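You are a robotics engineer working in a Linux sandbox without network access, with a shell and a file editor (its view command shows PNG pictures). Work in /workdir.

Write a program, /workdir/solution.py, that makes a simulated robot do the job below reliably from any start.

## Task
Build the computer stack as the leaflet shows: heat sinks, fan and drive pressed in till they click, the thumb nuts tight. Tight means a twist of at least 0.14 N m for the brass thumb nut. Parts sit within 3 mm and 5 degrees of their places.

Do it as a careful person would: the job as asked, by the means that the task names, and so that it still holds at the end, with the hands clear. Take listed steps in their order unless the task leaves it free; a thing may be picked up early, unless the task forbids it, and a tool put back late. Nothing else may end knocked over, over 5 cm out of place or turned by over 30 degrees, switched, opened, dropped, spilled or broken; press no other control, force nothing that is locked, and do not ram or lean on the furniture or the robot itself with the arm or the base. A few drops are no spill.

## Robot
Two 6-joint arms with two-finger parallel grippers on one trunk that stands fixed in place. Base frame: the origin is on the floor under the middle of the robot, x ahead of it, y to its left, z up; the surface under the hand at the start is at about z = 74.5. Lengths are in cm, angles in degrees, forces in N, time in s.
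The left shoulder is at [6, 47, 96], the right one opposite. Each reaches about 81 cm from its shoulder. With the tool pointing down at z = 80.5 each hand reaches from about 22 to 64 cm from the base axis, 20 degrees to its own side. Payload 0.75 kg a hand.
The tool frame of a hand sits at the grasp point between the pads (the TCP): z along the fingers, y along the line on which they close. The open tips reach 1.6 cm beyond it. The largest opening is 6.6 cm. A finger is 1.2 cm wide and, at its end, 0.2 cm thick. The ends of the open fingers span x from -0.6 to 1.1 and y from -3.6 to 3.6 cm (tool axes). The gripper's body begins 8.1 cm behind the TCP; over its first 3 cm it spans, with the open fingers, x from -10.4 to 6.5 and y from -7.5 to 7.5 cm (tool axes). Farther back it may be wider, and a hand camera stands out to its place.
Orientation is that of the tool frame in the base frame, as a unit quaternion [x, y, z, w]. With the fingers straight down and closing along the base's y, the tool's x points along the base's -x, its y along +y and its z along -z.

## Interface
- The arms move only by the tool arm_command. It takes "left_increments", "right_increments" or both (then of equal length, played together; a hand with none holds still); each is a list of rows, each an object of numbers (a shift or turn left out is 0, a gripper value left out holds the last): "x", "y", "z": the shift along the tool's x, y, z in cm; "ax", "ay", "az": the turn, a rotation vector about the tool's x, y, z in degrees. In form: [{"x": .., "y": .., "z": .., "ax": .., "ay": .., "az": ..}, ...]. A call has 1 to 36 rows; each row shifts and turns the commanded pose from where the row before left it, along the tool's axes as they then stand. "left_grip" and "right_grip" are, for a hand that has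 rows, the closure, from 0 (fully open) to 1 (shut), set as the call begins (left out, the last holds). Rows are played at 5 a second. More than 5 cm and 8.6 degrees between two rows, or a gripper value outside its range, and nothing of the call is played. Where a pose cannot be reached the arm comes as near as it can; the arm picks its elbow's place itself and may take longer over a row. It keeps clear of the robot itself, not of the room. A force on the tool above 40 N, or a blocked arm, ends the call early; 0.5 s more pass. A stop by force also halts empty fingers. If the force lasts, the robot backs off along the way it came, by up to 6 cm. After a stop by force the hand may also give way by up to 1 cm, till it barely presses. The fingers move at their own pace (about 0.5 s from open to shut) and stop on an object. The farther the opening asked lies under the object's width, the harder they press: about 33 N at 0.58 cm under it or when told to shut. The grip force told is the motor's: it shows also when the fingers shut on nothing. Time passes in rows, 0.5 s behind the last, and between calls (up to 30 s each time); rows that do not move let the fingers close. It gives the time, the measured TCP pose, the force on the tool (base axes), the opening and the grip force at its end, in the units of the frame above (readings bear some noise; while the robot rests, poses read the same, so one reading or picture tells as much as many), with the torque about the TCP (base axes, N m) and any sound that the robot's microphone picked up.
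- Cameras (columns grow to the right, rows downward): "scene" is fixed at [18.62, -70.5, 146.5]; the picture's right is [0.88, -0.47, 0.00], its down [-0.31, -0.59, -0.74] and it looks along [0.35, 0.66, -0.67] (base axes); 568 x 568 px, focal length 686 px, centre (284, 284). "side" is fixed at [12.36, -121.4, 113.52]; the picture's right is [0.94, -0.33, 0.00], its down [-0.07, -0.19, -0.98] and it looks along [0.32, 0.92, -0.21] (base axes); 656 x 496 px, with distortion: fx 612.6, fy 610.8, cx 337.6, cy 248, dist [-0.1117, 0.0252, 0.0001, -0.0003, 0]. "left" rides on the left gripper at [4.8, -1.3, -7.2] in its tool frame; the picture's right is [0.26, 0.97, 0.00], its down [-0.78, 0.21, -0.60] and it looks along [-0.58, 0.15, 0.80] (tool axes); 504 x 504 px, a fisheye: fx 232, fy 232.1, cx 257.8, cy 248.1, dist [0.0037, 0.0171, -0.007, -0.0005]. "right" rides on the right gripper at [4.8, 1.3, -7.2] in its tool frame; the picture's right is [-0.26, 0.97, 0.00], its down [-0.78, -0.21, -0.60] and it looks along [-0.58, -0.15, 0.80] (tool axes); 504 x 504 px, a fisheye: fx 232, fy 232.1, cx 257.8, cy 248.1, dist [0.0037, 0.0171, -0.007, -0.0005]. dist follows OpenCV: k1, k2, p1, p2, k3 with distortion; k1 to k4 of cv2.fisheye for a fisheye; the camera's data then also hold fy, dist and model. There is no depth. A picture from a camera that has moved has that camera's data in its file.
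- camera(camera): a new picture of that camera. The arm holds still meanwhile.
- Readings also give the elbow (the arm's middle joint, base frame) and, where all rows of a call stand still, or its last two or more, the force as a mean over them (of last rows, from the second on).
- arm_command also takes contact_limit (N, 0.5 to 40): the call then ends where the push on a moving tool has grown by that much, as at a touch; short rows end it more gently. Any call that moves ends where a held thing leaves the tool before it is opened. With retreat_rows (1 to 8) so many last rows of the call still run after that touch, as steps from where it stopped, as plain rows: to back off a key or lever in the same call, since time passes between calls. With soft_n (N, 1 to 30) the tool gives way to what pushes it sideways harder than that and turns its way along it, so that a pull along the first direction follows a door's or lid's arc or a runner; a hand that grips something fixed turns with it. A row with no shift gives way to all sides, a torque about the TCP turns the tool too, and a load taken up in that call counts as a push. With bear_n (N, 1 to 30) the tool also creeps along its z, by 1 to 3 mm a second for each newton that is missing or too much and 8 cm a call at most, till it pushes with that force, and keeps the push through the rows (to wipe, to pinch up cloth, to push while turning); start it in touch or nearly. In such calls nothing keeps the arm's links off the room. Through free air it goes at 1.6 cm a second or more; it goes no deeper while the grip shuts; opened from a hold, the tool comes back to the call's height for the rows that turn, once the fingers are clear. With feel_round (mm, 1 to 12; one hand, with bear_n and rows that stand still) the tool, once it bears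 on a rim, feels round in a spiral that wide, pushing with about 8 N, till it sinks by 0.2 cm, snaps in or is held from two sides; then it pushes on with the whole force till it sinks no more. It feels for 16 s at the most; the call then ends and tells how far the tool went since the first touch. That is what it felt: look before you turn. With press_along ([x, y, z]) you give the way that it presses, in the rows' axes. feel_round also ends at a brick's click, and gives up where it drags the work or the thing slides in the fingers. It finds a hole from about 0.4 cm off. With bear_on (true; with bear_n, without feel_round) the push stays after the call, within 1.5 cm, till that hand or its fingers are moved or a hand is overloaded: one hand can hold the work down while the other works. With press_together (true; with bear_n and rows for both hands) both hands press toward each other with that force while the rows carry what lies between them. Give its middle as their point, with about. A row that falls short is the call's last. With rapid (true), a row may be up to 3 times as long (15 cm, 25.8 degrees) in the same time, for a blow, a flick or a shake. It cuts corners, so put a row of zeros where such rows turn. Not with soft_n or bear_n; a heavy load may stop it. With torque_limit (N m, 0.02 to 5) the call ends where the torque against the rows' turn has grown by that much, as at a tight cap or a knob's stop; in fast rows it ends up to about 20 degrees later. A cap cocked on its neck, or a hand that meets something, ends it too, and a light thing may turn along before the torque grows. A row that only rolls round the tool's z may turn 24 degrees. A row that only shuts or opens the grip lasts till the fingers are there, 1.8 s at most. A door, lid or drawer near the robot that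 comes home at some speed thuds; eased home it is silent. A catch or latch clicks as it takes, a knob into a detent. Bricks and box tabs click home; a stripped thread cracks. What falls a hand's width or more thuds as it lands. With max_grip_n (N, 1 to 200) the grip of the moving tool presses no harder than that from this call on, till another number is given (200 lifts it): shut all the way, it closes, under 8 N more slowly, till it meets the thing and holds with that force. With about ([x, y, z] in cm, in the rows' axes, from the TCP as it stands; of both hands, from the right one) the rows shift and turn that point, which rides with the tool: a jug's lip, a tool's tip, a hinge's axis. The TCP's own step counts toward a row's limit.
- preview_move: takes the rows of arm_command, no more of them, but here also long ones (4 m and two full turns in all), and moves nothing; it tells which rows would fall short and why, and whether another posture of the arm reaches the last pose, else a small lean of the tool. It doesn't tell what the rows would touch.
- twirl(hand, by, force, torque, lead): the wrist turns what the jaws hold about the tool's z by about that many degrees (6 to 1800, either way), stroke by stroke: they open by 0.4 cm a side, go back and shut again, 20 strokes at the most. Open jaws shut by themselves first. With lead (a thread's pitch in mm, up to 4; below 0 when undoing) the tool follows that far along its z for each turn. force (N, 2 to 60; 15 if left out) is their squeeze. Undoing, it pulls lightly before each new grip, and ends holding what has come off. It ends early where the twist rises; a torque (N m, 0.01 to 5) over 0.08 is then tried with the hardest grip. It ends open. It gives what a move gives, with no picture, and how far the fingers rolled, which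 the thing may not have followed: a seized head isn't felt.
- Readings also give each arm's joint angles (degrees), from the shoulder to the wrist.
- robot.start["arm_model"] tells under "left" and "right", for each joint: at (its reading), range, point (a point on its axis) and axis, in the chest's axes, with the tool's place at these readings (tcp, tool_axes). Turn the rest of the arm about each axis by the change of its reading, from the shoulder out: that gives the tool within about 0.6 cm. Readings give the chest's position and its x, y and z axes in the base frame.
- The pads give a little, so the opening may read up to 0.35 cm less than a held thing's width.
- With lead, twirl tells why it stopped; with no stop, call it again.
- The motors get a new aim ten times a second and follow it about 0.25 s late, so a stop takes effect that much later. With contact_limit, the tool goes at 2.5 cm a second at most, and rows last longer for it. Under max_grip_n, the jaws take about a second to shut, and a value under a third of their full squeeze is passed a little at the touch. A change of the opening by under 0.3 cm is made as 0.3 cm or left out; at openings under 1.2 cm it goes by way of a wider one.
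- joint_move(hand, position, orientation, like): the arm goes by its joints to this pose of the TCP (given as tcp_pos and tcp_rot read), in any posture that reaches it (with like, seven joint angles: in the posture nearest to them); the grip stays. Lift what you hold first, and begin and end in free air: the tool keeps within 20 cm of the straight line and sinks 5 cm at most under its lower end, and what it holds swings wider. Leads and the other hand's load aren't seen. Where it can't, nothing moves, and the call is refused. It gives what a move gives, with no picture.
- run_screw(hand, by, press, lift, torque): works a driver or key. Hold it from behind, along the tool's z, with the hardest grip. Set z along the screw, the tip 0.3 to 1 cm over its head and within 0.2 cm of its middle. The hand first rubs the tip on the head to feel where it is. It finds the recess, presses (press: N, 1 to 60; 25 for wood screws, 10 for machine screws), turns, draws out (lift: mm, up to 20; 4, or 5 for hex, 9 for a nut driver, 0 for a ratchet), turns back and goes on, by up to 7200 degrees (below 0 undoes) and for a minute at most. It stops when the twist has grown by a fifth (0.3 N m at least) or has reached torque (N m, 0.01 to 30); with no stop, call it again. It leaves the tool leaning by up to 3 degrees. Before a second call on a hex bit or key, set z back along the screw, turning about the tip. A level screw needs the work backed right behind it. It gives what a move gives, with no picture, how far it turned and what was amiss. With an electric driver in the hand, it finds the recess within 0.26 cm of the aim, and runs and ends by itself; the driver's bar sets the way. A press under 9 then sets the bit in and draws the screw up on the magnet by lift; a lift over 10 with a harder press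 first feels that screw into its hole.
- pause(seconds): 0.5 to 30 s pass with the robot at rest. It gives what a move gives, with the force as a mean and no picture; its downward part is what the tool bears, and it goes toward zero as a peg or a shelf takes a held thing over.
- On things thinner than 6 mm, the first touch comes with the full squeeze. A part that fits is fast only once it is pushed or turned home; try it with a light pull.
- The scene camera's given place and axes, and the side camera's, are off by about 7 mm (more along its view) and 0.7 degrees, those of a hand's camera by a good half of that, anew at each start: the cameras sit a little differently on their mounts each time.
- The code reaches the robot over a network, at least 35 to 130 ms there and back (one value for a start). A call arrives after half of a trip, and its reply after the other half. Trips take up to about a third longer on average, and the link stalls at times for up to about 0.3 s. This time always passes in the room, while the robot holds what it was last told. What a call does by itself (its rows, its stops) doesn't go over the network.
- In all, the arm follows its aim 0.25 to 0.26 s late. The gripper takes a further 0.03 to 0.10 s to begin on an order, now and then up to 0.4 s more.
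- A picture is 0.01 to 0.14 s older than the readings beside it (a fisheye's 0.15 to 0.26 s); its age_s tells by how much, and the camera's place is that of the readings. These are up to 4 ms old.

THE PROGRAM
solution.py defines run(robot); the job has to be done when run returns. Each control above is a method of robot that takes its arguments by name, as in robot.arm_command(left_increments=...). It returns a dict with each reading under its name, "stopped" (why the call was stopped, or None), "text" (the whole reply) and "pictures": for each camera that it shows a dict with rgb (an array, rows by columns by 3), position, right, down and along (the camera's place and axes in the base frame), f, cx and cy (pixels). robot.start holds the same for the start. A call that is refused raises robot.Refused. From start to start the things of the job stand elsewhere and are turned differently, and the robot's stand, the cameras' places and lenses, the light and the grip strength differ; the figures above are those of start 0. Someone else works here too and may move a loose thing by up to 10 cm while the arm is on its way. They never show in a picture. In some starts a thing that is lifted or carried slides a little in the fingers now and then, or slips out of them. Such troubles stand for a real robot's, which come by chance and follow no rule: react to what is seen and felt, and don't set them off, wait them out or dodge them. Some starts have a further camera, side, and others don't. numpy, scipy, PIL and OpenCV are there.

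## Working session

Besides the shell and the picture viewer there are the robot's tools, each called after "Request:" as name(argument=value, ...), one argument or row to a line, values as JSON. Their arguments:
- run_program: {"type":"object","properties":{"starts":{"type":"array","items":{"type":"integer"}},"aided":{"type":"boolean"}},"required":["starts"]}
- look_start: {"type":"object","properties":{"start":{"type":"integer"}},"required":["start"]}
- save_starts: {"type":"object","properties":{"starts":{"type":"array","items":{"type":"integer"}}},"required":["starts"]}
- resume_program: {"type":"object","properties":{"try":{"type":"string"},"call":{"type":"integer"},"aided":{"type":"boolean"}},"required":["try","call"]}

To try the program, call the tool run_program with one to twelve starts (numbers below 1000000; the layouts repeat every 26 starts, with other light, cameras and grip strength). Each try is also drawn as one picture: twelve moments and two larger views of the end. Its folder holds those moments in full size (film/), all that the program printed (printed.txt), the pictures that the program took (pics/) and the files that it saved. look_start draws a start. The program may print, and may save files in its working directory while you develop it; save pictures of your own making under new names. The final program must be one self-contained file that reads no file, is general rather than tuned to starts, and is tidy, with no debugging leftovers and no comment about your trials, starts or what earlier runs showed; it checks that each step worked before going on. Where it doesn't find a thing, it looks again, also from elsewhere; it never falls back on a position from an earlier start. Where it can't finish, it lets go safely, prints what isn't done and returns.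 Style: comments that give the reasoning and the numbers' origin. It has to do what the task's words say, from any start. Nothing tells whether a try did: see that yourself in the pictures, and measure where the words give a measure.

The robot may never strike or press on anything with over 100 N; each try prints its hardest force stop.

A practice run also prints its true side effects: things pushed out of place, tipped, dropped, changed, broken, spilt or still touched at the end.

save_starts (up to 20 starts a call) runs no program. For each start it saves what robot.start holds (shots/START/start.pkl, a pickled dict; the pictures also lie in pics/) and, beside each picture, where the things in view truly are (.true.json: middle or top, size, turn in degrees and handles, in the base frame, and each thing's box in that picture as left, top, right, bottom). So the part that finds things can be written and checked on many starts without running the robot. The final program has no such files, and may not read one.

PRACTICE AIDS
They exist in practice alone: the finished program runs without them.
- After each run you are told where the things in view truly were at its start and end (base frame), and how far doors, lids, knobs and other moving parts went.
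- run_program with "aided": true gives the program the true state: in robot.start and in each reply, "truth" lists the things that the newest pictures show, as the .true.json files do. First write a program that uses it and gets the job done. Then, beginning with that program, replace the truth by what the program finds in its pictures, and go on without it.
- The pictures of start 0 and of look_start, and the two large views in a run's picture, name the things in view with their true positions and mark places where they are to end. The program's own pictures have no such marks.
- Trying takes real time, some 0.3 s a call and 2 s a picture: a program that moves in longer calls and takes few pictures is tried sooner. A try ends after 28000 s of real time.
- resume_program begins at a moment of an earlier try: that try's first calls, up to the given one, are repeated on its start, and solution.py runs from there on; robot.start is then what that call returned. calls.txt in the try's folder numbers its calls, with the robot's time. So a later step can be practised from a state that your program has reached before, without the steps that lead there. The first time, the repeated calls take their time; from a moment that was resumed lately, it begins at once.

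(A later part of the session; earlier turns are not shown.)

```bash
cd /workdir; cat src/a_geometry.py src/b_picture.py
```

```text
import cv2
import numpy as np
from scipy import ndimage
from scipy.linalg import block_diag
from scipy.spatial.transform import Rotation

# ---------------------------------------------------------------------------
# Poses: 4 x 4 matrices, lengths in cm
# ---------------------------------------------------------------------------

DEG = np.pi / 180
UP = np.array([0.0, 0.0, 1.0])


def turn(vector):
    """The rotation matrix of a rotation vector in radians."""
    return cv2.Rodrigues(np.asarray(vector, float))[0]


def turn_vector(rotation):
    return Rotation.from_matrix(rotation).as_rotvec()


def about_z(degrees):
    return turn([0, 0, degrees * DEG])


def pose(rotation=np.eye(3), place=(0, 0, 0)):
    matrix = np.eye(4)
    matrix[:3, :3] = rotation
    matrix[:3, 3] = place
    return matrix


def shift(x=0.0, y=0.0, z=0.0):
    return pose(place=(x, y, z))


def inverse(matrix):
    return pose(matrix[:3, :3].T, -matrix[:3, :3].T @ matrix[:3, 3])


def squared_up(matrix):
    """The same pose with the rounding errors taken out of its rotation."""
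    return pose(Rotation.from_matrix(matrix[:3, :3]).as_matrix(), matrix[:3, 3])


def apply(matrix, points):
    return np.asarray(points, float) @ matrix[:3, :3].T + matrix[:3, 3]


def from_twist(twist):
    """A pose from three shifts and a rotation vector."""
    return pose(turn(twist[3:]), twist[:3])


def to_twist(matrix):
    return np.r_[matrix[:3, 3], turn_vector(matrix[:3, :3])]


def spread(shifts, turns):
    """A twist's covariance from deviations in cm and degrees (each one number or three)."""
    return np.diag(np.r_[np.broadcast_to(shifts, 3), np.broadcast_to(turns, 3) * DEG] ** 2)


def unit(vectors):
    vectors = np.asarray(vectors, float)
    return vectors / (np.linalg.norm(vectors, axis=-1, keepdims=True) + 1e-12)


def length(vector):
    return float(np.linalg.norm(vector))


def wrap(degrees, period=360):
    return (degrees + period / 2) % period - period / 2


def heading(vector):
    return float(np.arctan2(vector[1], vector[0]) / DEG)


def angle_between(a, b):
    return float(np.arccos(np.clip(unit(a) @ unit(b), -1, 1)) / DEG)


def swing(a, b):
    """The shortest rotation that takes direction a to direction b."""
    return turn(unit(np.cross(a, b)) * angle_between(a, b) * DEG)
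# ---------------------------------------------------------------------------
# Pictures and the fitting of edge models
# ---------------------------------------------------------------------------

class Picture:
    """One camera picture, with its lens and the pixels that show the room."""

    rays_of_lens = {}

    def __init__(self, shot):
        self.rgb = np.asarray(shot["rgb"], np.float32)
        self.focal = np.array([shot["f"], shot.get("fy", shot["f"])])
        self.centre = np.array([shot["cx"], shot["cy"]])
        self.fisheye = shot.get("model") == "fisheye"
        self.dist = np.asarray(shot.get("dist", np.zeros(5)), float)
        axes = np.array([shot["right"], shot["down"], shot["along"]]).T
        self.told = pose(Rotation.from_matrix(axes).as_matrix(), shot["position"])
        self.smooth = cv2.GaussianBlur(self.rgb, (0, 0), 0.6)
        self.free = np.zeros(self.rgb.shape[:2], np.uint8)
        self.free[3:-3, 3:-3] = 1
        if self.fisheye:
            # The lens's image circle has a radius of a little over 260 px.
            rows, columns = np.indices(self.free.shape)
            self.free[np.hypot(columns - self.centre[0], rows - self.centre[1]) > 254] = 0

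    def _bend(self, angle):
        square, k = angle * angle, self.dist
        if self.fisheye:
            return 1 + square * (k[0] + square * (k[1] + square * (k[2] + square * k[3])))
        return 1 + square * (k[0] + square * (k[1] + square * k[4]))

    def project(self, points):
        """Pixels of points given in the camera's axes."""
        across = np.hypot(points[..., 0], points[..., 1]) + 1e-9
        angle = np.minimum(np.arctan2(across, points[..., 2]), 1.6 if self.fisheye else 0.9)
        if not self.fisheye:
            angle = np.tan(angle)
        scale = angle * self._bend(angle) / across
        return points[..., :2] * scale[..., None] * self.focal + self.centre

    def rays(self, pixels):
        """Unit rays of pixels in the camera's axes."""
        flat = (np.asarray(pixels, float) - self.centre) / self.focal
        radius = np.hypot(flat[..., 0], flat[..., 1]) + 1e-9
        angle = radius
        for _ in range(8):
            angle = radius / self._bend(angle)
        if not self.fisheye:
            angle = np.arctan(angle)
        return np.concatenate([flat * (np.sin(angle) / radius)[..., None],
                               np.cos(angle)[..., None]], -1)

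    def all_rays(self):
        lens = (*self.focal, *self.centre)
        if lens not in self.rays_of_lens:
            self.rays_of_lens[lens] = self.rays(np.indices(self.free.shape)[::-1].T.swapaxes(0, 1))
        return self.rays_of_lens[lens]

    def is_free(self, pixels):
        height, width = self.free.shape
        return self.free[np.clip(np.rint(pixels[..., 1]), 0, height - 1).astype(int),
                         np.clip(np.rint(pixels[..., 0]), 0, width - 1).astype(int)] > 0

    def cover(self, outline, margin=0):
        """Marks what lies in and near a polygon of pixels as hidden."""
        outline = np.rint(outline).astype(np.int32)
        cv2.fillPoly(self.free, [outline], 0)
        if margin:
            cv2.polylines(self.free, [outline], True, 0, 2 * margin)

    def colours(self, pixels):
        """Interpolated colours at a two-dimensional array of pixels."""
        return cv2.remap(self.smooth, pixels.astype(np.float32), None, cv2.INTER_CUBIC,
                         borderMode=cv2.BORDER_REPLICATE)


# How the colour steps across an edge, going inward: weights of red, green and
# blue. EITHER takes a step of brightness either way.
BRIGHT = np.array([1, 1, 1]) / 3
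DARK = -BRIGHT
WARM = np.array([0.55, 0.05, -0.6])
YELLOW = np.array([0.3, 0.3, -0.6])
PURPLE = np.array([0.4, -0.9, 0.5])
RED = np.array([0.6, -0.35, -0.25])
BLUE = np.array([-0.6, 0, 0.6])
EITHER = np.zeros(3)


class Model:
    """A thing's markings, its outlines and its solids, as points along edges.

    A marking's point has a tangent, a direction into the face whose look is
    known, that look, and a weight. Ridges and rods show only where they form
    the outline. The solids hide what lies behind them.
    """

    def __init__(self, step=0.25):
        self.step = step
        self.points = np.zeros((0, 13))
        self.ridges = np.zeros((0, 16))
        self.rods = np.zeros((0, 9))
        self.solids = np.zeros((0, 7))

    def _add(self, points, tangents, inward, look, weight):
        block = np.zeros((len(points), 13))
        block[:, 0:3], block[:, 3:6], block[:, 6:9] = points, tangents, inward
        block[:, 9:12], block[:, 12] = look, weight
        self.points = np.vstack([self.points, block])

    def line(self, a, b, inward, look, weight=1.0, count=None):
        a, b = np.array(a, float), np.array(b, float)
        count = count or max(2, round(length(b - a) / self.step))
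        along = (np.arange(count) + 0.5)[:, None] / count
        self._add(a + along * (b - a), unit(b - a), inward, look, weight)

    def rectangle(self, x, y, z, half_x, half_y, look, corner=0.08, weight=1.0):
        for side in (-1, 1):
            self.line((x - half_x + corner, y + side * half_y, z),
                      (x + half_x - corner, y + side * half_y, z), (0, -side, 0), look, weight)
            self.line((x + side * half_x, y - half_y + corner, z),
                      (x + side * half_x, y + half_y - corner, z), (-side, 0, 0), look, weight)

    def circle(self, x, y, z, radius, look, count=16, weight=1.0):
        angles = np.arange(count) * 2 * np.pi / count
        outward = np.c_[np.cos(angles), np.sin(angles), np.zeros(count)]
        self._add(outward * radius + (x, y, z), np.cross(UP, outward), -outward, look, weight)

    def rod(self, x, y, low, high, radius, look, count=8, weight=1.0):
        for z in low + (np.arange(count) + 0.5) / count * (high - low):
            for side in (-1, 1):
                self.rods = np.vstack([self.rods, [x, y, z, radius, side, *look, weight]])

    def _ridge(self, points, normal, other_normal, look):
        block = np.ones((len(points), 16))
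        block[:, 0:3], block[:, 3:6] = points, unit(np.cross(normal, other_normal))
        block[:, 6:9], block[:, 9:12], block[:, 12:15] = normal, other_normal, look
        self.ridges = np.vstack([self.ridges, block])

    def box(self, half_x, half_y, height, look, corner=0.0):
        """A block on the origin with its outline; its upright edges may be rounded."""
        half, axes = np.array([half_x, half_y, height / 2]), np.eye(3)
        for along, first, second in ((0, 1, 2), (1, 0, 2), (2, 0, 1))[:2 if corner else 3]:
            count = max(2, round(2 * half[along] / self.step))
            run = np.linspace(-1, 1, count)[:, None] * (half[along] - corner - 0.1) * axes[along]
            for a in (axes[first], -axes[first]):
                for b in (axes[second], -axes[second]):
                    self._ridge(run + (a + b + UP) * half, a, b, look)
        self.block(0, 0, 0, height, half_x, half_y)

    def tube(self, radius, bore, height, look):
        angles = np.arange(24) * np.pi / 12
        outward = np.c_[np.cos(angles), np.sin(angles), np.zeros(24)]
        for z, normal in ((0, -UP), (height, UP)):
            self._ridge(outward * radius + z * UP, outward, normal, look)
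            self.circle(0, 0, z, bore, DARK, count=14, weight=0.7)
        self.rod(0, 0, 0.1, height - 0.1, radius, look, count=round(height / self.step))
        self.drum(0, 0, 0, height, radius)

    def block(self, x, y, low, high, half_x, half_y):
        self.solids = np.vstack([self.solids, [x, y, low, high, half_x, half_y, 0]])

    def drum(self, x, y, low, high, radius):
        self.solids = np.vstack([self.solids, [x, y, low, high, radius, radius, 1]])

    def include(self, other, x=0.0, y=0.0, z=0.0, weight=1.0):
        """Adds another model at an offset; with weight 0 it only hides."""
        self.solids = np.vstack([self.solids, other.solids + [x, y, z, z, 0, 0, 0]])
        if weight:
            for name in ("points", "ridges", "rods"):
                more = getattr(other, name).copy()
                more[:, :3] += x, y, z
                more[:, -1] *= weight
                setattr(self, name, np.vstack([getattr(self, name), more]))

    def hides(self, points, eye, swell=-0.02):
        """Which points the solids (grown by swell) hide from the eye."""
        if not len(self.solids):
            return np.zeros(len(points), bool)
        x, y, low, high, half_x, half_y, is_round = self.solids.T
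        start = points[:, None] - np.c_[x, y, (low + high) / 2]
        way = (eye - points + 1e-9)[:, None]
        half = np.c_[half_x, half_y, (high - low) / 2] + swell
        first, second = (-half - start) / way, (half - start) / way
        enter = np.minimum(first, second).max(-1)
        leave = np.maximum(first, second).min(-1)
        square = (way[..., :2] ** 2).sum(-1)
        nearest = -(start[..., :2] * way[..., :2]).sum(-1) / square
        room = half[:, 0] ** 2 - (start[..., :2] ** 2).sum(-1) + nearest ** 2 * square
        chord = np.where(room > 0, np.sqrt(np.abs(room) / square), -1)
        enter = np.where(is_round, np.maximum(enter, nearest - chord), enter)
        leave = np.where(is_round, np.minimum(leave, nearest + chord), leave)
        return ((leave > enter) & (leave > 0) & (enter < 1)).any(1)

    def all_edges(self, eye):
        rods = self.rods
        toward = np.c_[eye[:2] - rods[:, :2], np.zeros(len(rods))]
        sine = np.minimum(rods[:, 3:4] / (np.linalg.norm(toward, axis=1)[:, None] + 1e-9), 1)
        outward = unit(toward) * sine + (np.cross(UP, unit(toward)) * rods[:, 4:5]
                                         * np.sqrt(1 - sine ** 2))
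        outline = np.c_[rods[:, :3] + outward * rods[:, 3:4], np.tile(UP, (len(rods), 1)),
                        -outward, rods[:, 5:9]]
        ridges, view = self.ridges, eye - self.ridges[:, :3]
        turning = (view * ridges[:, 6:9]).sum(1) * (view * ridges[:, 9:12]).sum(1) < 0
        return np.vstack([self.points, outline,
                          np.c_[ridges[:, :6], -ridges[:, 6:9] - ridges[:, 9:12],
                                ridges[:, 12:15], ridges[:, 15] * turning]])


class Sighting:
    """The edges of a model that a picture should show at a given pose."""

    def __init__(self, picture, model, in_camera, covers=()):
        edges = model.all_edges(inverse(in_camera)[:3, 3])
        points = apply(in_camera, edges[:, :3])
        pixels = picture.project(points)
        along = picture.project(points + 0.01 * edges[:, 3:6] @ in_camera[:3, :3].T) - pixels
        inward = picture.project(points + 0.01 * edges[:, 6:9] @ in_camera[:3, :3].T) - pixels
        normals = unit(along)[:, ::-1] * (-1, 1)
        normals *= np.where((normals * inward).sum(1) < 0, -1, 1)[:, None]
        shown = ~model.hides(edges[:, :3], inverse(in_camera)[:3, 3])
        # An edge that points at the camera (within 12 degrees) has no usable direction.
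        shown &= np.abs((unit(points) * (edges[:, 3:6] @ in_camera[:3, :3].T)).sum(1)) < 0.978
        shown &= picture.is_free(pixels) & (edges[:, 12] > 0)
        for other, other_in_camera in covers:
            to_other = inverse(other_in_camera)
            shown &= ~other.hides(apply(to_other, points), to_other[:3, 3], swell=0.1)
        self.picture, self.shown = picture, shown
        self.points, self.pixels, self.normals = points[shown], pixels[shown], normals[shown]
        self.looks, self.weights = edges[shown, 9:12], edges[shown, 12]

    def slopes(self, pivot):
        """How the pixels move with a twist along and about the pivot's axes."""
        arm = self.points - pivot[:3, 3]
        moves = [np.broadcast_to(axis, arm.shape) for axis in pivot[:3, :3].T]
        moves += [np.cross(axis, arm) for axis in pivot[:3, :3].T]
        return np.stack([(self.picture.project(self.points + 1e-4 * move) - self.pixels) / 1e-4
                         for move in moves], -1)

    def _steps(self, differences):
        """The wanted colour step out of differences shaped (points, ..., 3)."""
        looks = self.looks.reshape((-1,) + (1,) * (differences.ndim - 2) + (3,))
        return np.where(looks.any(-1), (differences * looks).sum(-1),
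                        np.abs(differences.mean(-1)) * 0.7)

    def match(self, reach):
        """The offset in px to the best edge along each normal, and its step."""
        offsets = np.arange(-reach - 1.5, reach + 1.51, 0.5)
        line = self.pixels[:, None] + offsets[:, None] * self.normals[:, None]
        beside = self.normals[:, None, ::-1] * (-1, 1)
        profile = sum(self.picture.colours(line + k * beside) for k in (-1, 0, 1)) / 3
        steps = self._steps(profile[:, 4:] - profile[:, :-4])
        offsets, inner = offsets[3:-3], steps[:, 1:-1]
        peaks = (inner >= steps[:, :-2]) & (inner > steps[:, 2:]) & (inner > 0)
        # A near edge is preferred to a stronger one farther off.
        merit = peaks * np.sqrt(np.abs(inner)) * np.exp(-0.5 * (offsets / reach) ** 2)
        best, each = merit.argmax(1), np.arange(len(merit))
        before, top, after = (steps[each, best + k] for k in range(3))
        fine = 0.25 * (after - before) / np.maximum(2 * top - before - after, 1e-6)
        return offsets[best] + np.clip(fine, -0.5, 0.5), top * (merit[each, best] > 0)

    def scores(self, moves):
        """How well the edges agree with the picture after each of many pixel moves.

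        A point scores up to 1 where the colour steps across the edge as it
        should and not along it, so clutter scores little.
        """
        pixels = self.pixels[:, None] + moves
        height, width = self.picture.free.shape
        columns = np.clip(np.rint(pixels[..., 0]), 0, width - 1).astype(int)
        rows = np.clip(np.rint(pixels[..., 1]), 0, height - 1).astype(int)
        if not hasattr(self.picture, "gradients"):
            blurred = cv2.GaussianBlur(self.picture.rgb, (0, 0), 1.0)
            self.picture.gradients = [
                cv2.Sobel(blurred, -1, *order, scale=0.25) * self.picture.free[..., None]
                for order in ((1, 0), (0, 1))]
        right, down = (gradient[rows, columns] for gradient in self.picture.gradients)
        x, y = (self.normals[:, k, None, None].astype(np.float32) for k in (0, 1))
        across, along = self._steps(right * x + down * y), self._steps(down * x - right * y)
        agreement = np.maximum(across, -0.3 * np.abs(across)) / (
            np.hypot(across, 2 * along) + 8)
        return self.weights @ agreement


class Fit:
    """A model's pose in a picture, found from a guess and its uncertainty.

    The doubt is the covariance of a twist in the model's own axes.
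    """

    def __init__(self, picture, model, guess, doubt, covers=()):
        self.picture, self.model, self.covers = picture, model, covers
        self.guess, self.doubt, self.prior = squared_up(guess), doubt, np.linalg.inv(doubt)
        self.twist, self.covariance = np.zeros(6), doubt
        self.support = self.found = self.expected = 0.0

    @property
    def pose(self):
        return self.guess @ from_twist(self.twist)

    def sighting(self):
        sighting = Sighting(self.picture, self.model, self.pose, self.covers)
        return sighting, sighting.slopes(self.guess @ shift(*self.twist[:3]))

    def candidates(self, count):
        """The best twists on a grid, some 2 px fine, over the three widest doubts."""
        sighting, slopes = self.sighting()
        if len(slopes) < 6:
            return [self.twist]
        root = np.linalg.cholesky(self.doubt)
        pixel_moves = (slopes @ root).reshape(-1, 6)
        rates, ways = np.linalg.eigh(pixel_moves.T @ pixel_moves / len(slopes))
        halves = np.minimum(np.rint(2.5 * np.sqrt(rates[3:]) / 2.0), (4, 14, 14)).astype(int)
        grid = np.stack(np.meshgrid(*[np.arange(-half, half + 1) * 2.5 / max(half, 1)
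                                      for half in halves], indexing="ij"), -1)
        twists = grid.reshape(-1, 3) @ (root @ ways[:, 3:]).T
        scores = np.concatenate([
            sighting.scores((slopes @ part.T).transpose(0, 2, 1))
            for part in np.array_split(twists, 1 + len(twists) // 1000)]).reshape(grid.shape[:3])
        tops = np.flatnonzero(scores == ndimage.maximum_filter(scores, 3, mode="nearest"))
        return twists[tops[np.argsort(-scores.flat[tops])][:count]]

    def refine(self, reaches=(3, 2, 2, 1.5)):
        for reach in reaches:
            sighting, slopes = self.sighting()
            if len(slopes) < 6:
                self.support = self.found = self.expected = 0.0
                return self
            offsets, steps = sighting.match(reach)
            slopes = np.einsum("nk,nkj->nj", sighting.normals, slopes)
            # Steps of under some 6 grey levels drown in the grain. Neighbouring points
            # share their errors, so each counts as if it were good to 0.7 px only.
            trust = sighting.weights * steps ** 2 / (steps ** 2 + 60)
            change = np.zeros(6)
            for width in (reach, reach / 2, max(reach / 4, 0.5)):
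                misses = offsets - slopes @ change
                weights = trust / (1 + (misses / width) ** 2) ** 2 / 0.7 ** 2
                information = (slopes.T * weights) @ slopes + self.prior
                change = np.linalg.solve(
                    information, (slopes.T * weights) @ offsets - self.prior @ self.twist)
            self.twist = self.twist + change
        self.covariance = np.linalg.inv(information)
        self.expected = sighting.weights.sum()
        self.found = trust @ np.exp(-0.5 * ((offsets - slopes @ change) / 0.6) ** 2)
        self.support = self.found / self.expected
        return self

    @property
    def surprise(self):
        """The squared distance from the guess, in standard deviations."""
        return self.twist @ self.prior @ self.twist

    @property
    def merit(self):
        return self.found - 0.25 * self.expected - 0.5 * self.surprise

    def search(self, count=3):
        """Refines the best grid candidates and keeps the one that fits best."""
        results = []
        for twist in self.candidates(count):
            self.twist = twist
            self.refine((4, 3, 2))
            results.append((self.merit, self.twist))
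        self.twist = max(results, key=lambda result: result[0])[1]
        return self.refine((2, 1.5))
```

```bash
cd /workdir; cat src/c_models.py src/d_arm.py
```

```text
# ---------------------------------------------------------------------------
# The parts. Sizes are in cm, measured by fitting these models to close-ups.
# Each part's origin lies in the middle of its underside. The frame's x runs to
# the right in the leaflet, with the orange stripe in front (at -y).
# ---------------------------------------------------------------------------

PLATE_TOP = 1.15
POST_TOP = 7.42
POSTS = [(-5.6, -2.2), (5.6, -2.2), (-5.6, 2.2), (5.6, 2.2)]
STUDS = [(-3.8, -2.3), (2.0, -2.3), (-3.8, 2.3), (2.0, 2.3)]
BOARD = 0.16                      # thickness of the two circuit boards
MAIN_LEVEL = PLATE_TOP + 0.5      # undersides above the table, once built
ADDON_LEVEL = PLATE_TOP + 3.0
PANEL_LEVEL = ADDON_LEVEL + BOARD + 2.2


def frame_model():
    model = Model()
    model.rectangle(0, 0, PLATE_TOP, 7.5, 4.2, BRIGHT, corner=0.6)
    model.block(0, 0, 0, PLATE_TOP, 7.5, 4.2)
    model.rectangle(0, -3.645, PLATE_TOP, 6.58, 0.335, WARM)
    for x, y in POSTS:
        model.rod(x, y, PLATE_TOP + 0.3, POST_TOP - 0.5, 0.275, DARK, count=14)
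        model.drum(x, y, PLATE_TOP, POST_TOP - 0.4, 0.275)
        model.circle(x, y, POST_TOP, 0.19, EITHER, count=10)
    for x, y in STUDS:
        model.drum(x, y, PLATE_TOP, MAIN_LEVEL, 0.29)
        for z in (PLATE_TOP, MAIN_LEVEL - 0.05):
            model.circle(x, y, z, 0.29, WARM, count=12, weight=0.7)
    return model


def add_socket(model, x, y, height, half_x, half_y):
    """A white rim, 0.225 thick, on a board."""
    model.rectangle(x, y, BOARD + height, half_x, half_y, BRIGHT)
    model.rectangle(x, y, BOARD + height, half_x - 0.225, half_y - 0.225, DARK, weight=0.4)
    for side in (-1, 1):
        model.block(x + side * (half_x - 0.11), y, BOARD, BOARD + height, 0.11, half_y)
        model.block(x, y + side * (half_y - 0.11), BOARD, BOARD + height, half_x, 0.11)


def main_model():
    model = Model()
    model.rectangle(0, 0, BOARD, 4.4, 2.9, DARK, corner=0.4)
    model.block(0, 0, 0, BOARD, 4.4, 2.9)
    for x, y in STUDS:
        model.circle(x, y, BOARD, 0.324, WARM + BRIGHT / 2, count=12)
    add_socket(model, -1.0, 1.0, 0.5, 1.55, 1.55)
    add_socket(model, 3.2, 0.2, 0.5, 0.95, 0.95)
    for x, half, height in ((-2.55, 0.8, 1.35), (-0.85, 0.7, 1.55), (0.75, 0.7, 1.55)):
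        model.rectangle(x, -2.1, BOARD + height, half, 0.8, BRIGHT)
        model.block(x, -2.1, BOARD, BOARD + height, half, 0.8)
    return model


def addon_model():
    model = Model()
    model.rectangle(0, 0, BOARD, 6.4, 2.95, PURPLE, corner=0.4)
    model.block(0, 0, 0, BOARD, 6.4, 2.95)
    for x, y in POSTS:
        model.circle(x, y, BOARD, 0.496, YELLOW, count=14)
        model.circle(x, y, BOARD, 0.32, DARK / 2 - YELLOW, count=12)
    model.circle(-2.3, 0, BOARD, 1.738, YELLOW, count=36)
    add_socket(model, -2.3, 0, 0.4, 2.25, 2.25)
    add_socket(model, 2.7, 0, 0.4, 1.35, 2.35)
    model.block(0.6, 0, BOARD, BOARD + 0.82, 0.25, 1.8)
    return model


def panel_model():
    model = Model()
    model.rectangle(0, 0, 0.3, 6.4, 2.95, BRIGHT, corner=0.4)
    model.block(0, 0, 0, 0.3, 6.4, 2.95)
    for x, y in POSTS:
        model.circle(x, y, 0.3, 0.335, DARK, count=14)
    for x in np.arange(-5, 6) * 0.7:
        for side in (-1, 1):
            edge = x + side * 0.133
            model.line((edge, -1.4, 0.3), (edge, 1.4, 0.3), (-side, 0, 0), DARK, 0.7, count=5)
            model.line((x - 0.03, side * 1.66, 0.3), (x + 0.03, side * 1.66, 0.3),
                       (0, -side, 0), DARK, count=1)
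    return model


def tube_model(radius, bore, height, look):
    model = Model(step=0.17)
    model.tube(radius, bore, height, look)
    return model


def box_model(half_x, half_y, height, look):
    model = Model(step=0.15)
    model.box(half_x, half_y, height, look)
    return model


def fan_model():
    model = Model()
    model.box(2.0, 2.0, 1.2, DARK, corner=0.25)
    model.circle(0, 0, 1.2, 0.68, BRIGHT, count=24)
    for x in (-1.6, 1.6):
        for y in (-1.6, 1.6):
            model.circle(x, y, 1.2, 0.14, DARK, count=6, weight=0.5)
    return model


# The fingers are V-shaped blades. Their ends are 1 cm wide, and the middle of
# an end lies a little toward the camera from the tool's axis.
TIP = 1.64
PAD_X = 0.36
FULL_OPENING = 6.6


def finger_model(opening):
    """The three edges of each finger that its camera sees against the room."""
    model = Model()
    for side in (-1, 1):
        inner = side * opening / 2
        model.line((0.76, inner, TIP), (-0.04, inner, TIP), (0, side, -1), DARK, 2, count=8)
        model.line((-0.12, inner, TIP), (-2.546, inner + side * 0.672, -5), (1, 0, 0), DARK,
                   count=40)
        model.line((0.845, inner + side * 0.234, TIP), (1.575, inner + side * 1.796, -2),
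                   (-1, 0, 0), DARK, count=25)
    return model


def finger_hulls(opening):
    """Corners of convex pieces, in the tool's axes, that cover the fingers."""
    blade = [(0.85, 0, TIP), (0.85, 0.24, TIP), (-0.12, 0, TIP), (-0.12, 0.24, TIP),
             (-2.8, 0.7, -5.7), (-2.8, 2.6, -5.7), (1.95, 0.55, -3.8), (1.95, 2.6, -3.8)]
    knuckle = [(x, y, z) for x, z in ((1.7, -3.7), (2.7, -4.2), (3.1, -5.2), (2.7, -8.5),
                                      (-2.5, -8.5), (-2.5, -5.5)) for y in (0.6, 3.0)]
    return [(np.array(piece) + (0, opening / 2, 0)) * (1, side, 1)
            for piece in (blade, knuckle) for side in (-1, 1)]


class Kind:
    """A sort of thing: its model, its size, how many there are and how it repeats.

    period is the turn in degrees after which it looks the same (0 if round).
    colour names its class of pixels, and hues the range its blob's hue lies in.
    """

    def __init__(self, name, model, size, count, period, colour=None, hues=(-180, 180)):
        self.name, self.model, self.size = name, model, np.array(size, float)
        self.count, self.period, self.colour, self.hues = count, period, colour, hues

    def hull(self):
        """Points whose convex hull is the thing's bulk."""
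        if self.period:
            rim = np.array([(-1, -1), (1, -1), (1, 1), (-1, 1)])
        else:
            rim = np.c_[np.cos(np.arange(12) * np.pi / 6), np.sin(np.arange(12) * np.pi / 6)]
        return np.vstack([np.c_[rim * self.size[:2] / 2, np.full(len(rim), z)]
                          for z in (0, self.size[2])])


FRAME = Kind("frame", frame_model(), (15, 8.4, POST_TOP), 1, 360)
MAIN = Kind("main board", main_model(), (8.8, 5.8, 1.7), 1, 360)
ADDON = Kind("add-on board", addon_model(), (12.8, 5.9, 1.0), 1, 360)
PANEL = Kind("top panel", panel_model(), (12.8, 5.9, 0.3), 1, 180)
FAN = Kind("fan", fan_model(), (4, 4, 1.2), 1, 90, "dark")
DRIVE = Kind("drive", box_model(1.1, 2.1, 1.2, RED), (2.2, 4.2, 1.2), 1, 180, "red")
LARGE_SINK = Kind("large heat sink", box_model(1.3, 1.3, 1.6, BLUE), (2.6, 2.6, 1.6), 1, 90,
                  "blue")
SMALL_SINK = Kind("small heat sink", box_model(0.7, 0.7, 1.4, WARM), (1.4, 1.4, 1.4), 1, 90,
                  "warm", (10, 31))
LONG_SPACER = Kind("long spacer", tube_model(0.7, 0.32, 3.0, DARK), (1.4, 1.4, 3.0), 4, 0, "dark")
SHORT_SPACER = Kind("short spacer", tube_model(0.7, 0.32, 2.2, YELLOW), (1.4, 1.4, 2.2), 4, 0,
                    "warm", (42, 70))
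NUT = Kind("thumb nut", tube_model(0.9, 0.25, 1.0, WARM), (1.8, 1.8, 1.0), 4, 0, "warm", (30, 50))
BOARDS = (MAIN, ADDON, PANEL)
SPACERS = (LONG_SPACER, SHORT_SPACER)
SMALL_PARTS = (FAN, DRIVE, LARGE_SINK, SMALL_SINK, LONG_SPACER, SHORT_SPACER, NUT)
# ---------------------------------------------------------------------------
# The arms
# ---------------------------------------------------------------------------

TABLE = 74.5
DOWN = np.diag([-1.0, 1.0, -1.0])
REAL_JOINTS = [0, 1, 3, 4, 5, 6]   # the readings list a third joint that is fixed
HAND_LENGTH = 20.0                 # from the wrist's centre to the TCP
ARM_LENGTH = 59.3                  # to the wrist's centre, with the elbow still bent by 24 degrees

# Measured on the arm: how far each joint trails its command while it moves, how far
# gravity bends it per cm of lever, and how stiff it is (N cm per radian).
TRAIL = np.array([0.12, 0.78, 0.45, 0.15, 0.23, 0.2]) * DEG
SAG = np.array([0, 0.022, 0.014, 0, 0, 0]) * DEG
STIFFNESS = np.array([117, 630, 540, 30, 100, 30]) / DEG


def tool_rotation(yaw, lean=0.0, toward=0.0):
    """Fingers down and turned by yaw, then their tips swung by lean toward a heading."""
    return turn(about_z(toward) @ (0, -lean * DEG, 0)) @ about_z(yaw) @ DOWN


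class Link:
    """The connection to the robot. It keeps the newest readings."""

    def __init__(self, robot):
        self.robot, self.start, self.readings = robot, robot.start, robot.start

    def call(self, name, **arguments):
        self.readings = getattr(self.robot, name)(**arguments)
        return self.readings

    def shot(self, camera):
        return self.robot.camera(camera=camera)["pictures"][camera]


class Arm:
    """One arm, steered in true poses.

    The true joint angles differ from their readings by constant offsets, which
    the map estimates from the pictures, along with the camera's mount.
    """

    def __init__(self, link, hand):
        self.link, self.hand = link, hand
        model, chest = link.start["arm_model"][hand], link.start["chest position"]
        self.home = np.array(model["at"])[REAL_JOINTS] * DEG
        self.limits = np.array(model["range"])[REAL_JOINTS] * DEG
        self.points = np.array(model["point"])[REAL_JOINTS] + chest
        self.axes = unit(np.array(model["axis"])[REAL_JOINTS])
        self.home_tool = squared_up(pose(np.array(model["tool_axes"]).T,
                                         np.add(model["tcp"], chest)))
        self.shoulder = self.points[1]
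        self.offsets = np.zeros(6)
        self.mount = inverse(self.read_pose()) @ Picture(link.start["pictures"][hand]).told
        self.command = self.read_pose()
        self.bias = np.zeros(6)

    def reading(self, name):
        return self.link.readings[f"{self.hand}_{name}"]

    def read_pose(self):
        return pose(Rotation.from_quat(self.reading("tcp_rot")).as_matrix(),
                    self.reading("tcp_pos"))

    def forward(self, joints):
        """The tool's pose at these joint angles, and its 6 x 6 Jacobian."""
        moved, axes, points = np.eye(4), [], []
        for axis, point, angle in zip(self.axes, self.points, joints - self.home):
            axes.append(moved[:3, :3] @ axis)
            points.append(moved[:3, :3] @ point + moved[:3, 3])
            rotation = turn(axis * angle)
            moved = moved @ pose(rotation, point - rotation @ point)
        tool = moved @ self.home_tool
        return tool, np.c_[np.cross(axes, tool[:3, 3] - points), axes].T

    def solve(self, target, joints):
        """The joint angles nearest to the given ones that reach the target."""
        scale = np.repeat([1.0, HAND_LENGTH], 3)
        for _ in range(40):
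            tool, jacobian = self.forward(joints)
            miss = scale * np.r_[target[:3, 3] - tool[:3, 3],
                                 turn_vector(target[:3, :3] @ tool[:3, :3].T)]
            if length(miss) < 1e-3:
                break
            jacobian = jacobian * scale[:, None]
            step = np.linalg.solve(jacobian.T @ jacobian + 0.05 * np.eye(6), jacobian.T @ miss)
            joints = joints + step * min(1, 0.35 / np.abs(step).max())
            joints[2] = max(joints[2], 8 * DEG)
        return joints

    def posture(self, target):
        """The joint angles for a target, with the elbow up and the roll within its range."""
        toward = heading(target[:3, 3] - self.shoulder)
        joints = np.array([toward * self.axes[0, 2], 45, 55, 0, 70, 0]) * DEG
        tool, jacobian = self.forward(joints)
        aligned = swing(target[:3, 2], tool[:3, 2]) @ target[:3, :3]
        joints[5] = turn_vector(aligned @ tool[:3, :3].T) @ jacobian[3:, 5]
        joints = self.solve(target, joints)
        joints[5] = wrap(joints[5], 2 * np.pi)
        return joints

    def stretch(self, target):
        """How far the wrist's centre lies from the shoulder with the tool at the target."""
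        return length(target[:3, 3] - HAND_LENGTH * target[:3, 2] - self.shoulder)

    @property
    def joints(self):
        """The true joint angles. The pose's reading refines theirs, which are rounded."""
        joints = np.array(self.reading("joint angles"))[REAL_JOINTS] * DEG
        tool, jacobian = self.forward(joints)
        miss, slopes = self.read_pose()[:3, 3] - tool[:3, 3], jacobian[:3]
        fine = slopes.T @ np.linalg.solve(slopes @ slopes.T + 100 * np.eye(3), miss)
        return joints + fine + self.offsets

    @property
    def tool(self):
        return self.forward(self.joints)[0]

    @property
    def opening(self):
        return self.reading("grip_width")

    def _aim(self, joints, direction, push):
        """The pose to command so that joints moving in this direction arrive and push."""
        jacobian = self.forward(joints)[1]
        lead = TRAIL * direction + SAG * jacobian[2] + self.bias
        return self.forward(joints - self.offsets + lead + push @ jacobian[:3] / STIFFNESS)[0]

    def _rows(self, aims):
        """Rows within the robot's limits (5 cm, 8.6 degrees) that pass through the aims."""
        rows = []
        for aim in aims:
            way = aim[:3, 3] - self.command[:3, 3]
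            spin = turn_vector(self.command[:3, :3].T @ aim[:3, :3])
            count = int(max(length(way) / 4.9, length(spin) / (8.4 * DEG))) + 1
            for k in range(count):
                step = (self.command[:3, :3] @ turn(spin * k / count)).T @ way
                values = np.r_[step, spin / DEG] / count
                rows.append(dict(zip(("x", "y", "z", "ax", "ay", "az"), map(float, values))))
            self.command = aim
        return rows

    def _play(self, rows, opening=None):
        grip = {}
        if opening is not None:
            grip[f"{self.hand}_grip"] = float(np.clip(1 - opening / FULL_OPENING, 0, 1))
        for first in range(0, len(rows), 36):
            part = {f"{self.hand}_increments": rows[first:first + 36]}
            if self.link.call("arm_command", **part, **grip)["stopped"]:
                self.command = self.read_pose()
                return False
        return True

    def move(self, *targets, step=4.0, opening=None, push=(0, 0, 0), free=True):
        """Goes straight from target to target, at about step cm a row.

        Returns whether the robot played it all. In free air, what the joints
        miss at the end teaches the bias for the next move.
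        """
        start = joints = self.joints
        place, aims, direction = self.tool[:3, 3], [], np.zeros(6)
        for target in targets:
            first, last = joints, self.posture(target)
            spin = np.abs(last - first)[[0, 3, 5]].sum()
            count = int(max(length(target[:3, 3] - place) / step, spin / (7 * DEG))) + 1
            for share in np.arange(1, count + 1) / count:
                between = first + share * (last - first)
                passing = pose(self.forward(between)[0][:3, :3],
                               place + share * (target[:3, 3] - place))
                following = self.solve(passing, between)
                direction = np.tanh((following - joints) * count / (0.2 * DEG))
                joints = following
                aims.append(self._aim(joints, direction, share * np.array(push, float)))
            place = target[:3, 3]
        done = self._play(self._rows(aims) + [{"x": 0.0}], opening)
        if done and free:
            moved = np.abs(joints - start) > 0.6 * DEG
            self.bias += 0.3 * moved * np.clip(joints - self.joints, -DEG, DEG)
        return done

    def grip(self, opening):
        self._play([{"x": 0.0}], opening)

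    def synchronise(self):
        """Makes the commanded pose known again. To be used in free air."""
        self.command = self._aim(self.joints, 0, np.zeros(3))
        self.link.call("joint_move", hand=self.hand,
                       position=[float(value) for value in self.command[:3, 3]],
                       orientation=[float(value) for value in
                                    Rotation.from_matrix(self.command[:3, :3]).as_quat()])
```

```bash
cd /workdir; cat src/e_map.py dev/core.py dev/rec.py dev/t1.py dev/t2.py solution.py
```

```text
# ---------------------------------------------------------------------------
# The map: where the things are and how the arms err, in one Kalman filter
# ---------------------------------------------------------------------------

# How far the joints' readings may be off, from the shoulder to the wrist. The task gives
# 2 to 6 degrees at the fingertips; fits show that the two rolling joints bring most of it.
OFFSET_DOUBT = np.array([1.5, 0.4, 0.4, 3.0, 0.8, 3.0]) * DEG


class View:
    """A picture from a hand's camera, with the fingers marked as hiding the room."""

    def __init__(self, arm, shot):
        self.arm, self.read_joints = arm, arm.joints - arm.offsets
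        self.picture = picture = Picture(shot)
        to_camera, shares = inverse(arm.mount), np.linspace(0, 1, 5)[:, None]
        for hull in finger_hulls(arm.opening):
            points = hull[:, None, None] + (hull[None, :, None] - hull[:, None, None]) * shares
            pixels = picture.project(apply(to_camera, points.reshape(-1, 3)))
            picture.cover(cv2.convexHull(pixels.astype(np.float32))[:, 0], margin=2)
        # The gripper's body fills the picture from 72 degrees off the fingers' direction.
        picture.free[picture.all_rays() @ arm.mount[2, :3] < 0.3] = 0

    @property
    def camera(self):
        return self.arm.forward(self.read_joints + self.arm.offsets)[0] @ self.arm.mount

    def pixels(self, points):
        return self.picture.project(apply(inverse(self.camera), points))

    def on_level(self, pixels, height):
        """Where the pixels' rays meet a level above the table."""
        camera = self.camera
        rays = self.picture.rays(pixels) @ camera[:3, :3].T
        reach = (TABLE + height - camera[2, 3]) / np.minimum(rays[..., 2], -1e-3)
        return camera[:3, 3] + rays * reach[..., None]


class Thing:
    """The frame or a loose part, with its true pose in the base frame."""

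    def __init__(self, kind, where):
        self.kind, self.pose, self.model = kind, where, kind.model

    @property
    def middle(self):
        return apply(self.pose, self.kind.size[2] / 2 * UP)


class Map:
    """Twelve unknowns for each arm (joint offsets, camera mount) and six for each thing."""

    def __init__(self, arms):
        self.arms, self.things = list(arms), []
        # The fingers fix the camera's mount to 0.2 mm at their tips, but less well its turn.
        own = block_diag(np.diag(OFFSET_DOUBT ** 2), spread(0.02, 0.25))
        self.covariance = block_diag(*[own] * len(self.arms))

    def _slot(self, thing):
        first = 12 * len(self.arms) + 6 * self.things.index(thing)
        return slice(first, first + 6)

    def add(self, thing, doubt):
        self.things.append(thing)
        self.covariance = block_diag(self.covariance, doubt)
        return thing

    def remove(self, thing):
        slot = self._slot(thing)
        self.covariance = np.delete(np.delete(self.covariance, slot, 0), slot, 1)
        self.things.remove(thing)

    def loosen(self, thing, doubt):
        slot = self._slot(thing)
        self.covariance[slot, slot] += doubt

    def _slopes(self, view, thing):
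        """How the thing's twist, as the camera sees it, depends on the unknowns."""
        tool, jacobian = view.arm.forward(view.read_joints + view.arm.offsets)
        causes = np.c_[jacobian, block_diag(tool[:3, :3], tool[:3, :3])]
        causes[:3] += np.cross(causes[3:].T, thing.pose[:3, 3] - tool[:3, 3]).T
        slopes = np.zeros((6, len(self.covariance)))
        first = 12 * self.arms.index(view.arm)
        slopes[:, first:first + 12] = -block_diag(*[thing.pose[:3, :3].T] * 2) @ causes
        slopes[:, self._slot(thing)] = np.eye(6)
        return slopes

    def fit(self, view, thing, covers=(), count=3):
        """Searches the picture for the thing as widely as the map doubts its pose."""
        slopes, to_camera = self._slopes(view, thing), inverse(view.camera)
        # The calibrated arm still errs by 0.3 mm and 0.1 degrees from picture to picture.
        scatter = 0.03 + 0.1 * DEG * max(length(apply(to_camera, thing.middle)) - 10, 0)
        doubt = slopes @ self.covariance @ slopes.T + spread(scatter, 0.12)
        covers = [(model, to_camera @ where) for model, where in covers]
        return Fit(view.picture, thing.model, to_camera @ thing.pose, doubt, covers).search(count)

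    def accept(self, view, thing, fit):
        """Takes what the fit has learnt into all the unknowns."""
        gain = self.covariance @ self._slopes(view, thing).T @ fit.prior
        change = gain @ fit.twist
        self.covariance -= gain @ (fit.doubt - fit.covariance) @ gain.T
        self.covariance = (self.covariance + self.covariance.T) / 2
        for arm, part in zip(self.arms, change[:12 * len(self.arms)].reshape(-1, 12)):
            arm.offsets = arm.offsets + part[:6]
            arm.mount = squared_up(from_twist(part[6:]) @ arm.mount)
        for each in self.things:
            each.pose = squared_up(each.pose @ from_twist(change[self._slot(each)]))
# loads the src modules into one namespace for offline work
import glob,pickle,sys,json,time,os
sys.path.insert(0,'/workdir')
for _f in sorted(glob.glob('/workdir/src/*.py')): exec(compile(open(_f).read(),_f,'exec'),globals())
from mont import mont
np.set_printoptions(precision=2,suppress=True,linewidth=200)
def draw(fits,sc=3,box=None,pic=None,gain=1.0):
    pic=pic or fits[0].picture
    S=[f.sighting()[0] for f in fits]
    px=np.vstack([s.pixels for s in S]+[np.zeros((0,2))])
    if box is None:
        if len(px): box=np.r_[px.min(0)-12,px.max(0)+12]
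        else: box=[0,0,504,504]
    x0,y0,x1,y1=[int(v) for v in box]
    if sc>20: sc=sc/max(x1-x0,y1-y0)
    M=np.array([[sc,0,-(x0-.5)*sc-.5],[0,sc,-(y0-.5)*sc-.5]])
    rgb=255*(pic.rgb/255)**(1/gain)
    im=cv2.warpAffine(np.ascontiguousarray(rgb[...,::-1]).astype(np.uint8),M,(int((x1-x0)*sc),int((y1-y0)*sc)),flags=cv2.INTER_CUBIC)
    for s in S:
        if len(s.pixels)<1: continue
        o,st=s.match(1.5)
        for p,a,b in zip(s.pixels@M[:,:2].T+M[:,2],o,st):
            cv2.circle(im,(int(p[0]*8),int(p[1]*8)),8,(0,220,0) if abs(a)<.7 and b>5 else (0,0,255),-1,cv2.LINE_AA,3)
    return im
def label(im,t):
    cv2.putText(im,t,(3,14),0,.45,(0,0,0),3); cv2.putText(im,t,(3,14),0,.45,(0,255,255),1); return im
def tpose(t): return pose(about_z(t['yaw']),[t['centre'][0],t['centre'][1],t['foot_top_z'][0]])
def rpose(r,h): return pose(Rotation.from_quat(r[h+'_tcp_rot']).as_matrix(),r[h+'_tcp_pos'])
MR=np.array([[.2564,.9666,0],[-.7759,.2056,-.5964],[-.5764,.1531,.8027]]).T
def mount0(h):
    R=MR if h=='left' else np.diag([1,-1,1])@MR@np.diag([-1,1,1])
    return pose(Rotation.from_matrix(R).as_matrix(),[4.83,-1.28 if h=='left' else 1.28,-7.25])

from scipy.optimize import least_squares
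class Replay:
    """stands in for the robot: steps through a log"""
    def __init__(s,run):
        s.log=pickle.load(open(f'/workdir/runs/{run}/log.pkl','rb')); s.start=s.log[0][2]
        s.link=Link(s); s.arms={h:Arm(s.link,h) for h in('left','right')}
        for h,a in s.arms.items():
            f=Fit(Picture(s.start['pictures'][h]),finger_model(6.6),inverse(a.mount),spread(.45,.3)).search(); a.mount=inverse(f.pose); a.finger_support=f.support
        s.views=[]
        for e in s.log:
            if e[0]!='camera': s.link.readings=e[2]
            for h,p in e[2].get('pictures',{}).items():
                if h in s.arms and e[0] in('camera','start'):
                    v=View(s.arms[h],p); v.truth=e[2].get('truth'); v.opening=s.arms[h].opening; s.views.append(v)
        s.truth={(t['name'],tuple(t['centre'])):t for e in s.log for t in e[2].get('truth',[])}.values()
def grid(ims,cols,out='/workdir/v/a.png'):
    H=max(i.shape[0] for i in ims);W=max(i.shape[1] for i in ims)
    ims=[np.pad(i,((0,H-i.shape[0]),(0,W-i.shape[1]),(0,0))) for i in ims]
    while len(ims)%cols: ims.append(ims[0]*0)
    cv2.imwrite(out,np.vstack([np.hstack(ims[i:i+cols]) for i in range(0,len(ims),cols)]))
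# recording proxy for development runs
import pickle
class Rec:
    def __init__(s,robot):
        s._r=robot; s.start=robot.start; s.Refused=robot.Refused; s.log=[('start',{},robot.start)]
    def __getattr__(s,name):
        f=getattr(s._r,name)
        def g(**kw):
            r=f(**kw); s.log.append((name,kw,r)); return r
        return g
    def save(s,name='log.pkl'): pickle.dump(s.log,open(name,'wb'))
exec(open('/workdir/dev/core.py').read())
class K: 
    def __init__(s,m,size): s.model=m; s.size=size
KK={'stack frame':K(frame_model(),(15,8.4,7.4)),'add-on board':K(addon_model(),(12.8,5.9,1)),'vented top panel':K(panel_model(),(12.8,5.9,.3)),'main board':K(main_model(),(8.8,5.8,1.7)),
'long spacer':K(tube_model(.7,.32,3,DARK),(1.4,1.4,3)),'short spacer':K(tube_model(.7,.32,2.2,YELLOW),(1.4,1.4,2.2)),'large heat sink':K(box_model(1.3,1.3,1.6,BLUE),(2.6,2.6,1.6)),
'small heat sink':K(box_model(.7,.7,1.4,WARM),(1.4,1.4,1.4)),'small fan':K(fan_model(),(4,4,1.2)),'finned drive':K(box_model(1.1,2.1,1.2,RED),(2.2,4.2,1.2))}
if __name__=='__main__':
  ims=[]
  for run in sys.argv[1:]:
    r=Replay(run); M=Map(r.arms.values()); print(run,[round(a.finger_support,2) for a in r.arms.values()])
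    TT=[(M.add(Thing(KK[t['name']],tpose(t)),spread([.3,.3,.03],[.2,.2,3])),t) for t in r.truth if t['tilt']==0]
    TT.sort(key=lambda p:-p[0].kind.size[0])
    t0=time.time(); n=0; best={}
    for v in r.views:
        for th,t in TT:
            d=length(v.camera[:3,3]-th.middle)
            if d>42 or not v.picture.is_free(v.pixels(th.middle)): continue
            f=M.fit(v,th); n+=1
            if f.support>.5 and f.found>20: M.accept(v,th,f)
            if d<best.get(t['name'],(99,))[0]: best[t['name']]=(d,f)
    print('fits',n,'%.1fs'%(time.time()-t0),[a.offsets/DEG for a in r.arms.values()])
    print(np.array([(th.pose[:3,3]-tpose(t)[:3,3]) for th,t in TT]).T)
    for k,(d,f) in best.items():
        if KK[k].size[0]<5: ims.append(label(draw([f],250,gain=1.3),'%s %.0f %.2f'%(k[:9],d,f.support)))
  grid(ims,6)
exec(open('/workdir/dev/core.py').read())
def classes(v):
    p=v.picture; cam=v.camera
    rays=p.all_rays()[::4,::4]@cam[:3,:3].T
    pts=cam[:3,3]+rays*((TABLE-cam[2,3])/np.minimum(rays[...,2],-1e-3))[...,None]
    on=(p.free[::4,::4]>0)&(pts[...,0]>25)&(pts[...,0]<56)&(pts[...,1]>-25)&(pts[...,1]<60)
    tab=np.median(p.smooth[::4,::4][on],0)
    rgb=p.smooth/tab.astype(np.float32)
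    H,S,V=cv2.split(cv2.cvtColor(rgb,cv2.COLOR_RGB2HSV)); H=wrap(H)
    small=np.where(p.free,V,1)[::4,::4]
    bg=cv2.resize(cv2.medianBlur((np.clip(small,0,1.1)*200).astype(np.uint8),25),V.shape[::-1])/200
    col=(S>.27)&(S*V>.12)
    m=dict(warm=col&(H>12)&(H<72),red=col&(H>-18)&(H<=12),blue=col&(H>-170)&(H<-125),purple=col&(H>-110)&(H<-35),dark=(V<.62*bg)&~col)
    return m,H,tab,rgb
ims=[];stat={}
for run in sys.argv[1:]:
    r=Replay(run)
    for i in (2,3,-1):
        v=r.views[i]; m,H,tab,rgb=classes(v); print(run,i,tab)
        im=(np.clip(rgb,0,2)[...,::-1]*110).astype(np.uint8)
        for k,c in dict(warm=(0,200,255),red=(0,0,255),blue=(255,100,0),purple=(255,0,255),dark=(0,255,0)).items(): im[m[k]&(v.picture.free>0)]=c
        im[v.picture.free==0]//=3
        ims.append(im[:330])
        n,L,st,ce=cv2.connectedComponentsWithStats((m['warm']&(v.picture.free>0)).astype(np.uint8))
        for j in range(1,n):
            P=v.on_level(ce[j],.8)
            if 40<st[j,4]<900 and P[0]<62:
                t=min(r.truth,key=lambda t:length(np.array(t['centre'])[:2]-P[:2])); d=length(np.array(t['centre'])[:2]-P[:2])
                stat.setdefault(t['name'] if d<2 else 'other',[]).append(int(np.median(H[L==j])))
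for k in stat: print(k,sorted(stat[k]))
grid(ims,3)
exec(open('/workdir/dev/core.py').read())
sys.path.insert(0,'/workdir/dev'); from rec import Rec
def run(robot):
    robot=Rec(robot); link=Link(robot); A={h:Arm(link,h) for h in('left','right')}
    T=lambda x,y,z,yaw=0,lean=0,to=0: pose(tool_rotation(yaw,lean,to),[x,y,z])
    L,R=A['left'],A['right']
    def go(a,t):
        a.move(t); print(a.hand,link.readings['time'],a.tool[:3,3]-t[:3,3],turn_vector(a.tool[:3,:3]@t[:3,:3].T)/DEG,a.bias/DEG); link.shot(a.hand)
    R.move(T(22,-35,100))
    for t in (T(34,14,96),T(54,12,96,-10,15,-30),T(55,40,96,10,10,0),T(36,42,96)): go(L,t)
    truth=robot.start['truth']; seen=set()
    def near(a,zmin):
        for t in truth:
            c=np.array(t['centre']); g=T(c[0],c[1],zmin,heading(c-a.shoulder))
            fr=[u for u in truth if u['name']=='stack frame']
            if fr and length(c[:2]-fr[0]['centre'][:2])<14: g[2,3]=85
            if t['name'] in seen or t['size'][0]>5 or a.stretch(g)>58: continue
            seen.add(t['name']); a.move(pose(a.tool[:3,:3],np.r_[a.tool[:2,3],88]),shift(z=88-g[2,3])@g,g); link.shot(a.hand)
        a.move(pose(a.tool[:3,:3],np.r_[a.tool[:2,3],96]))
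    near(L,81.5)
    L.move(T(22,40,100))
    for t in (T(34,-14,96),T(55,-20,96,10,15,20)): go(R,t)
    near(R,81.5)
    robot.save()
```

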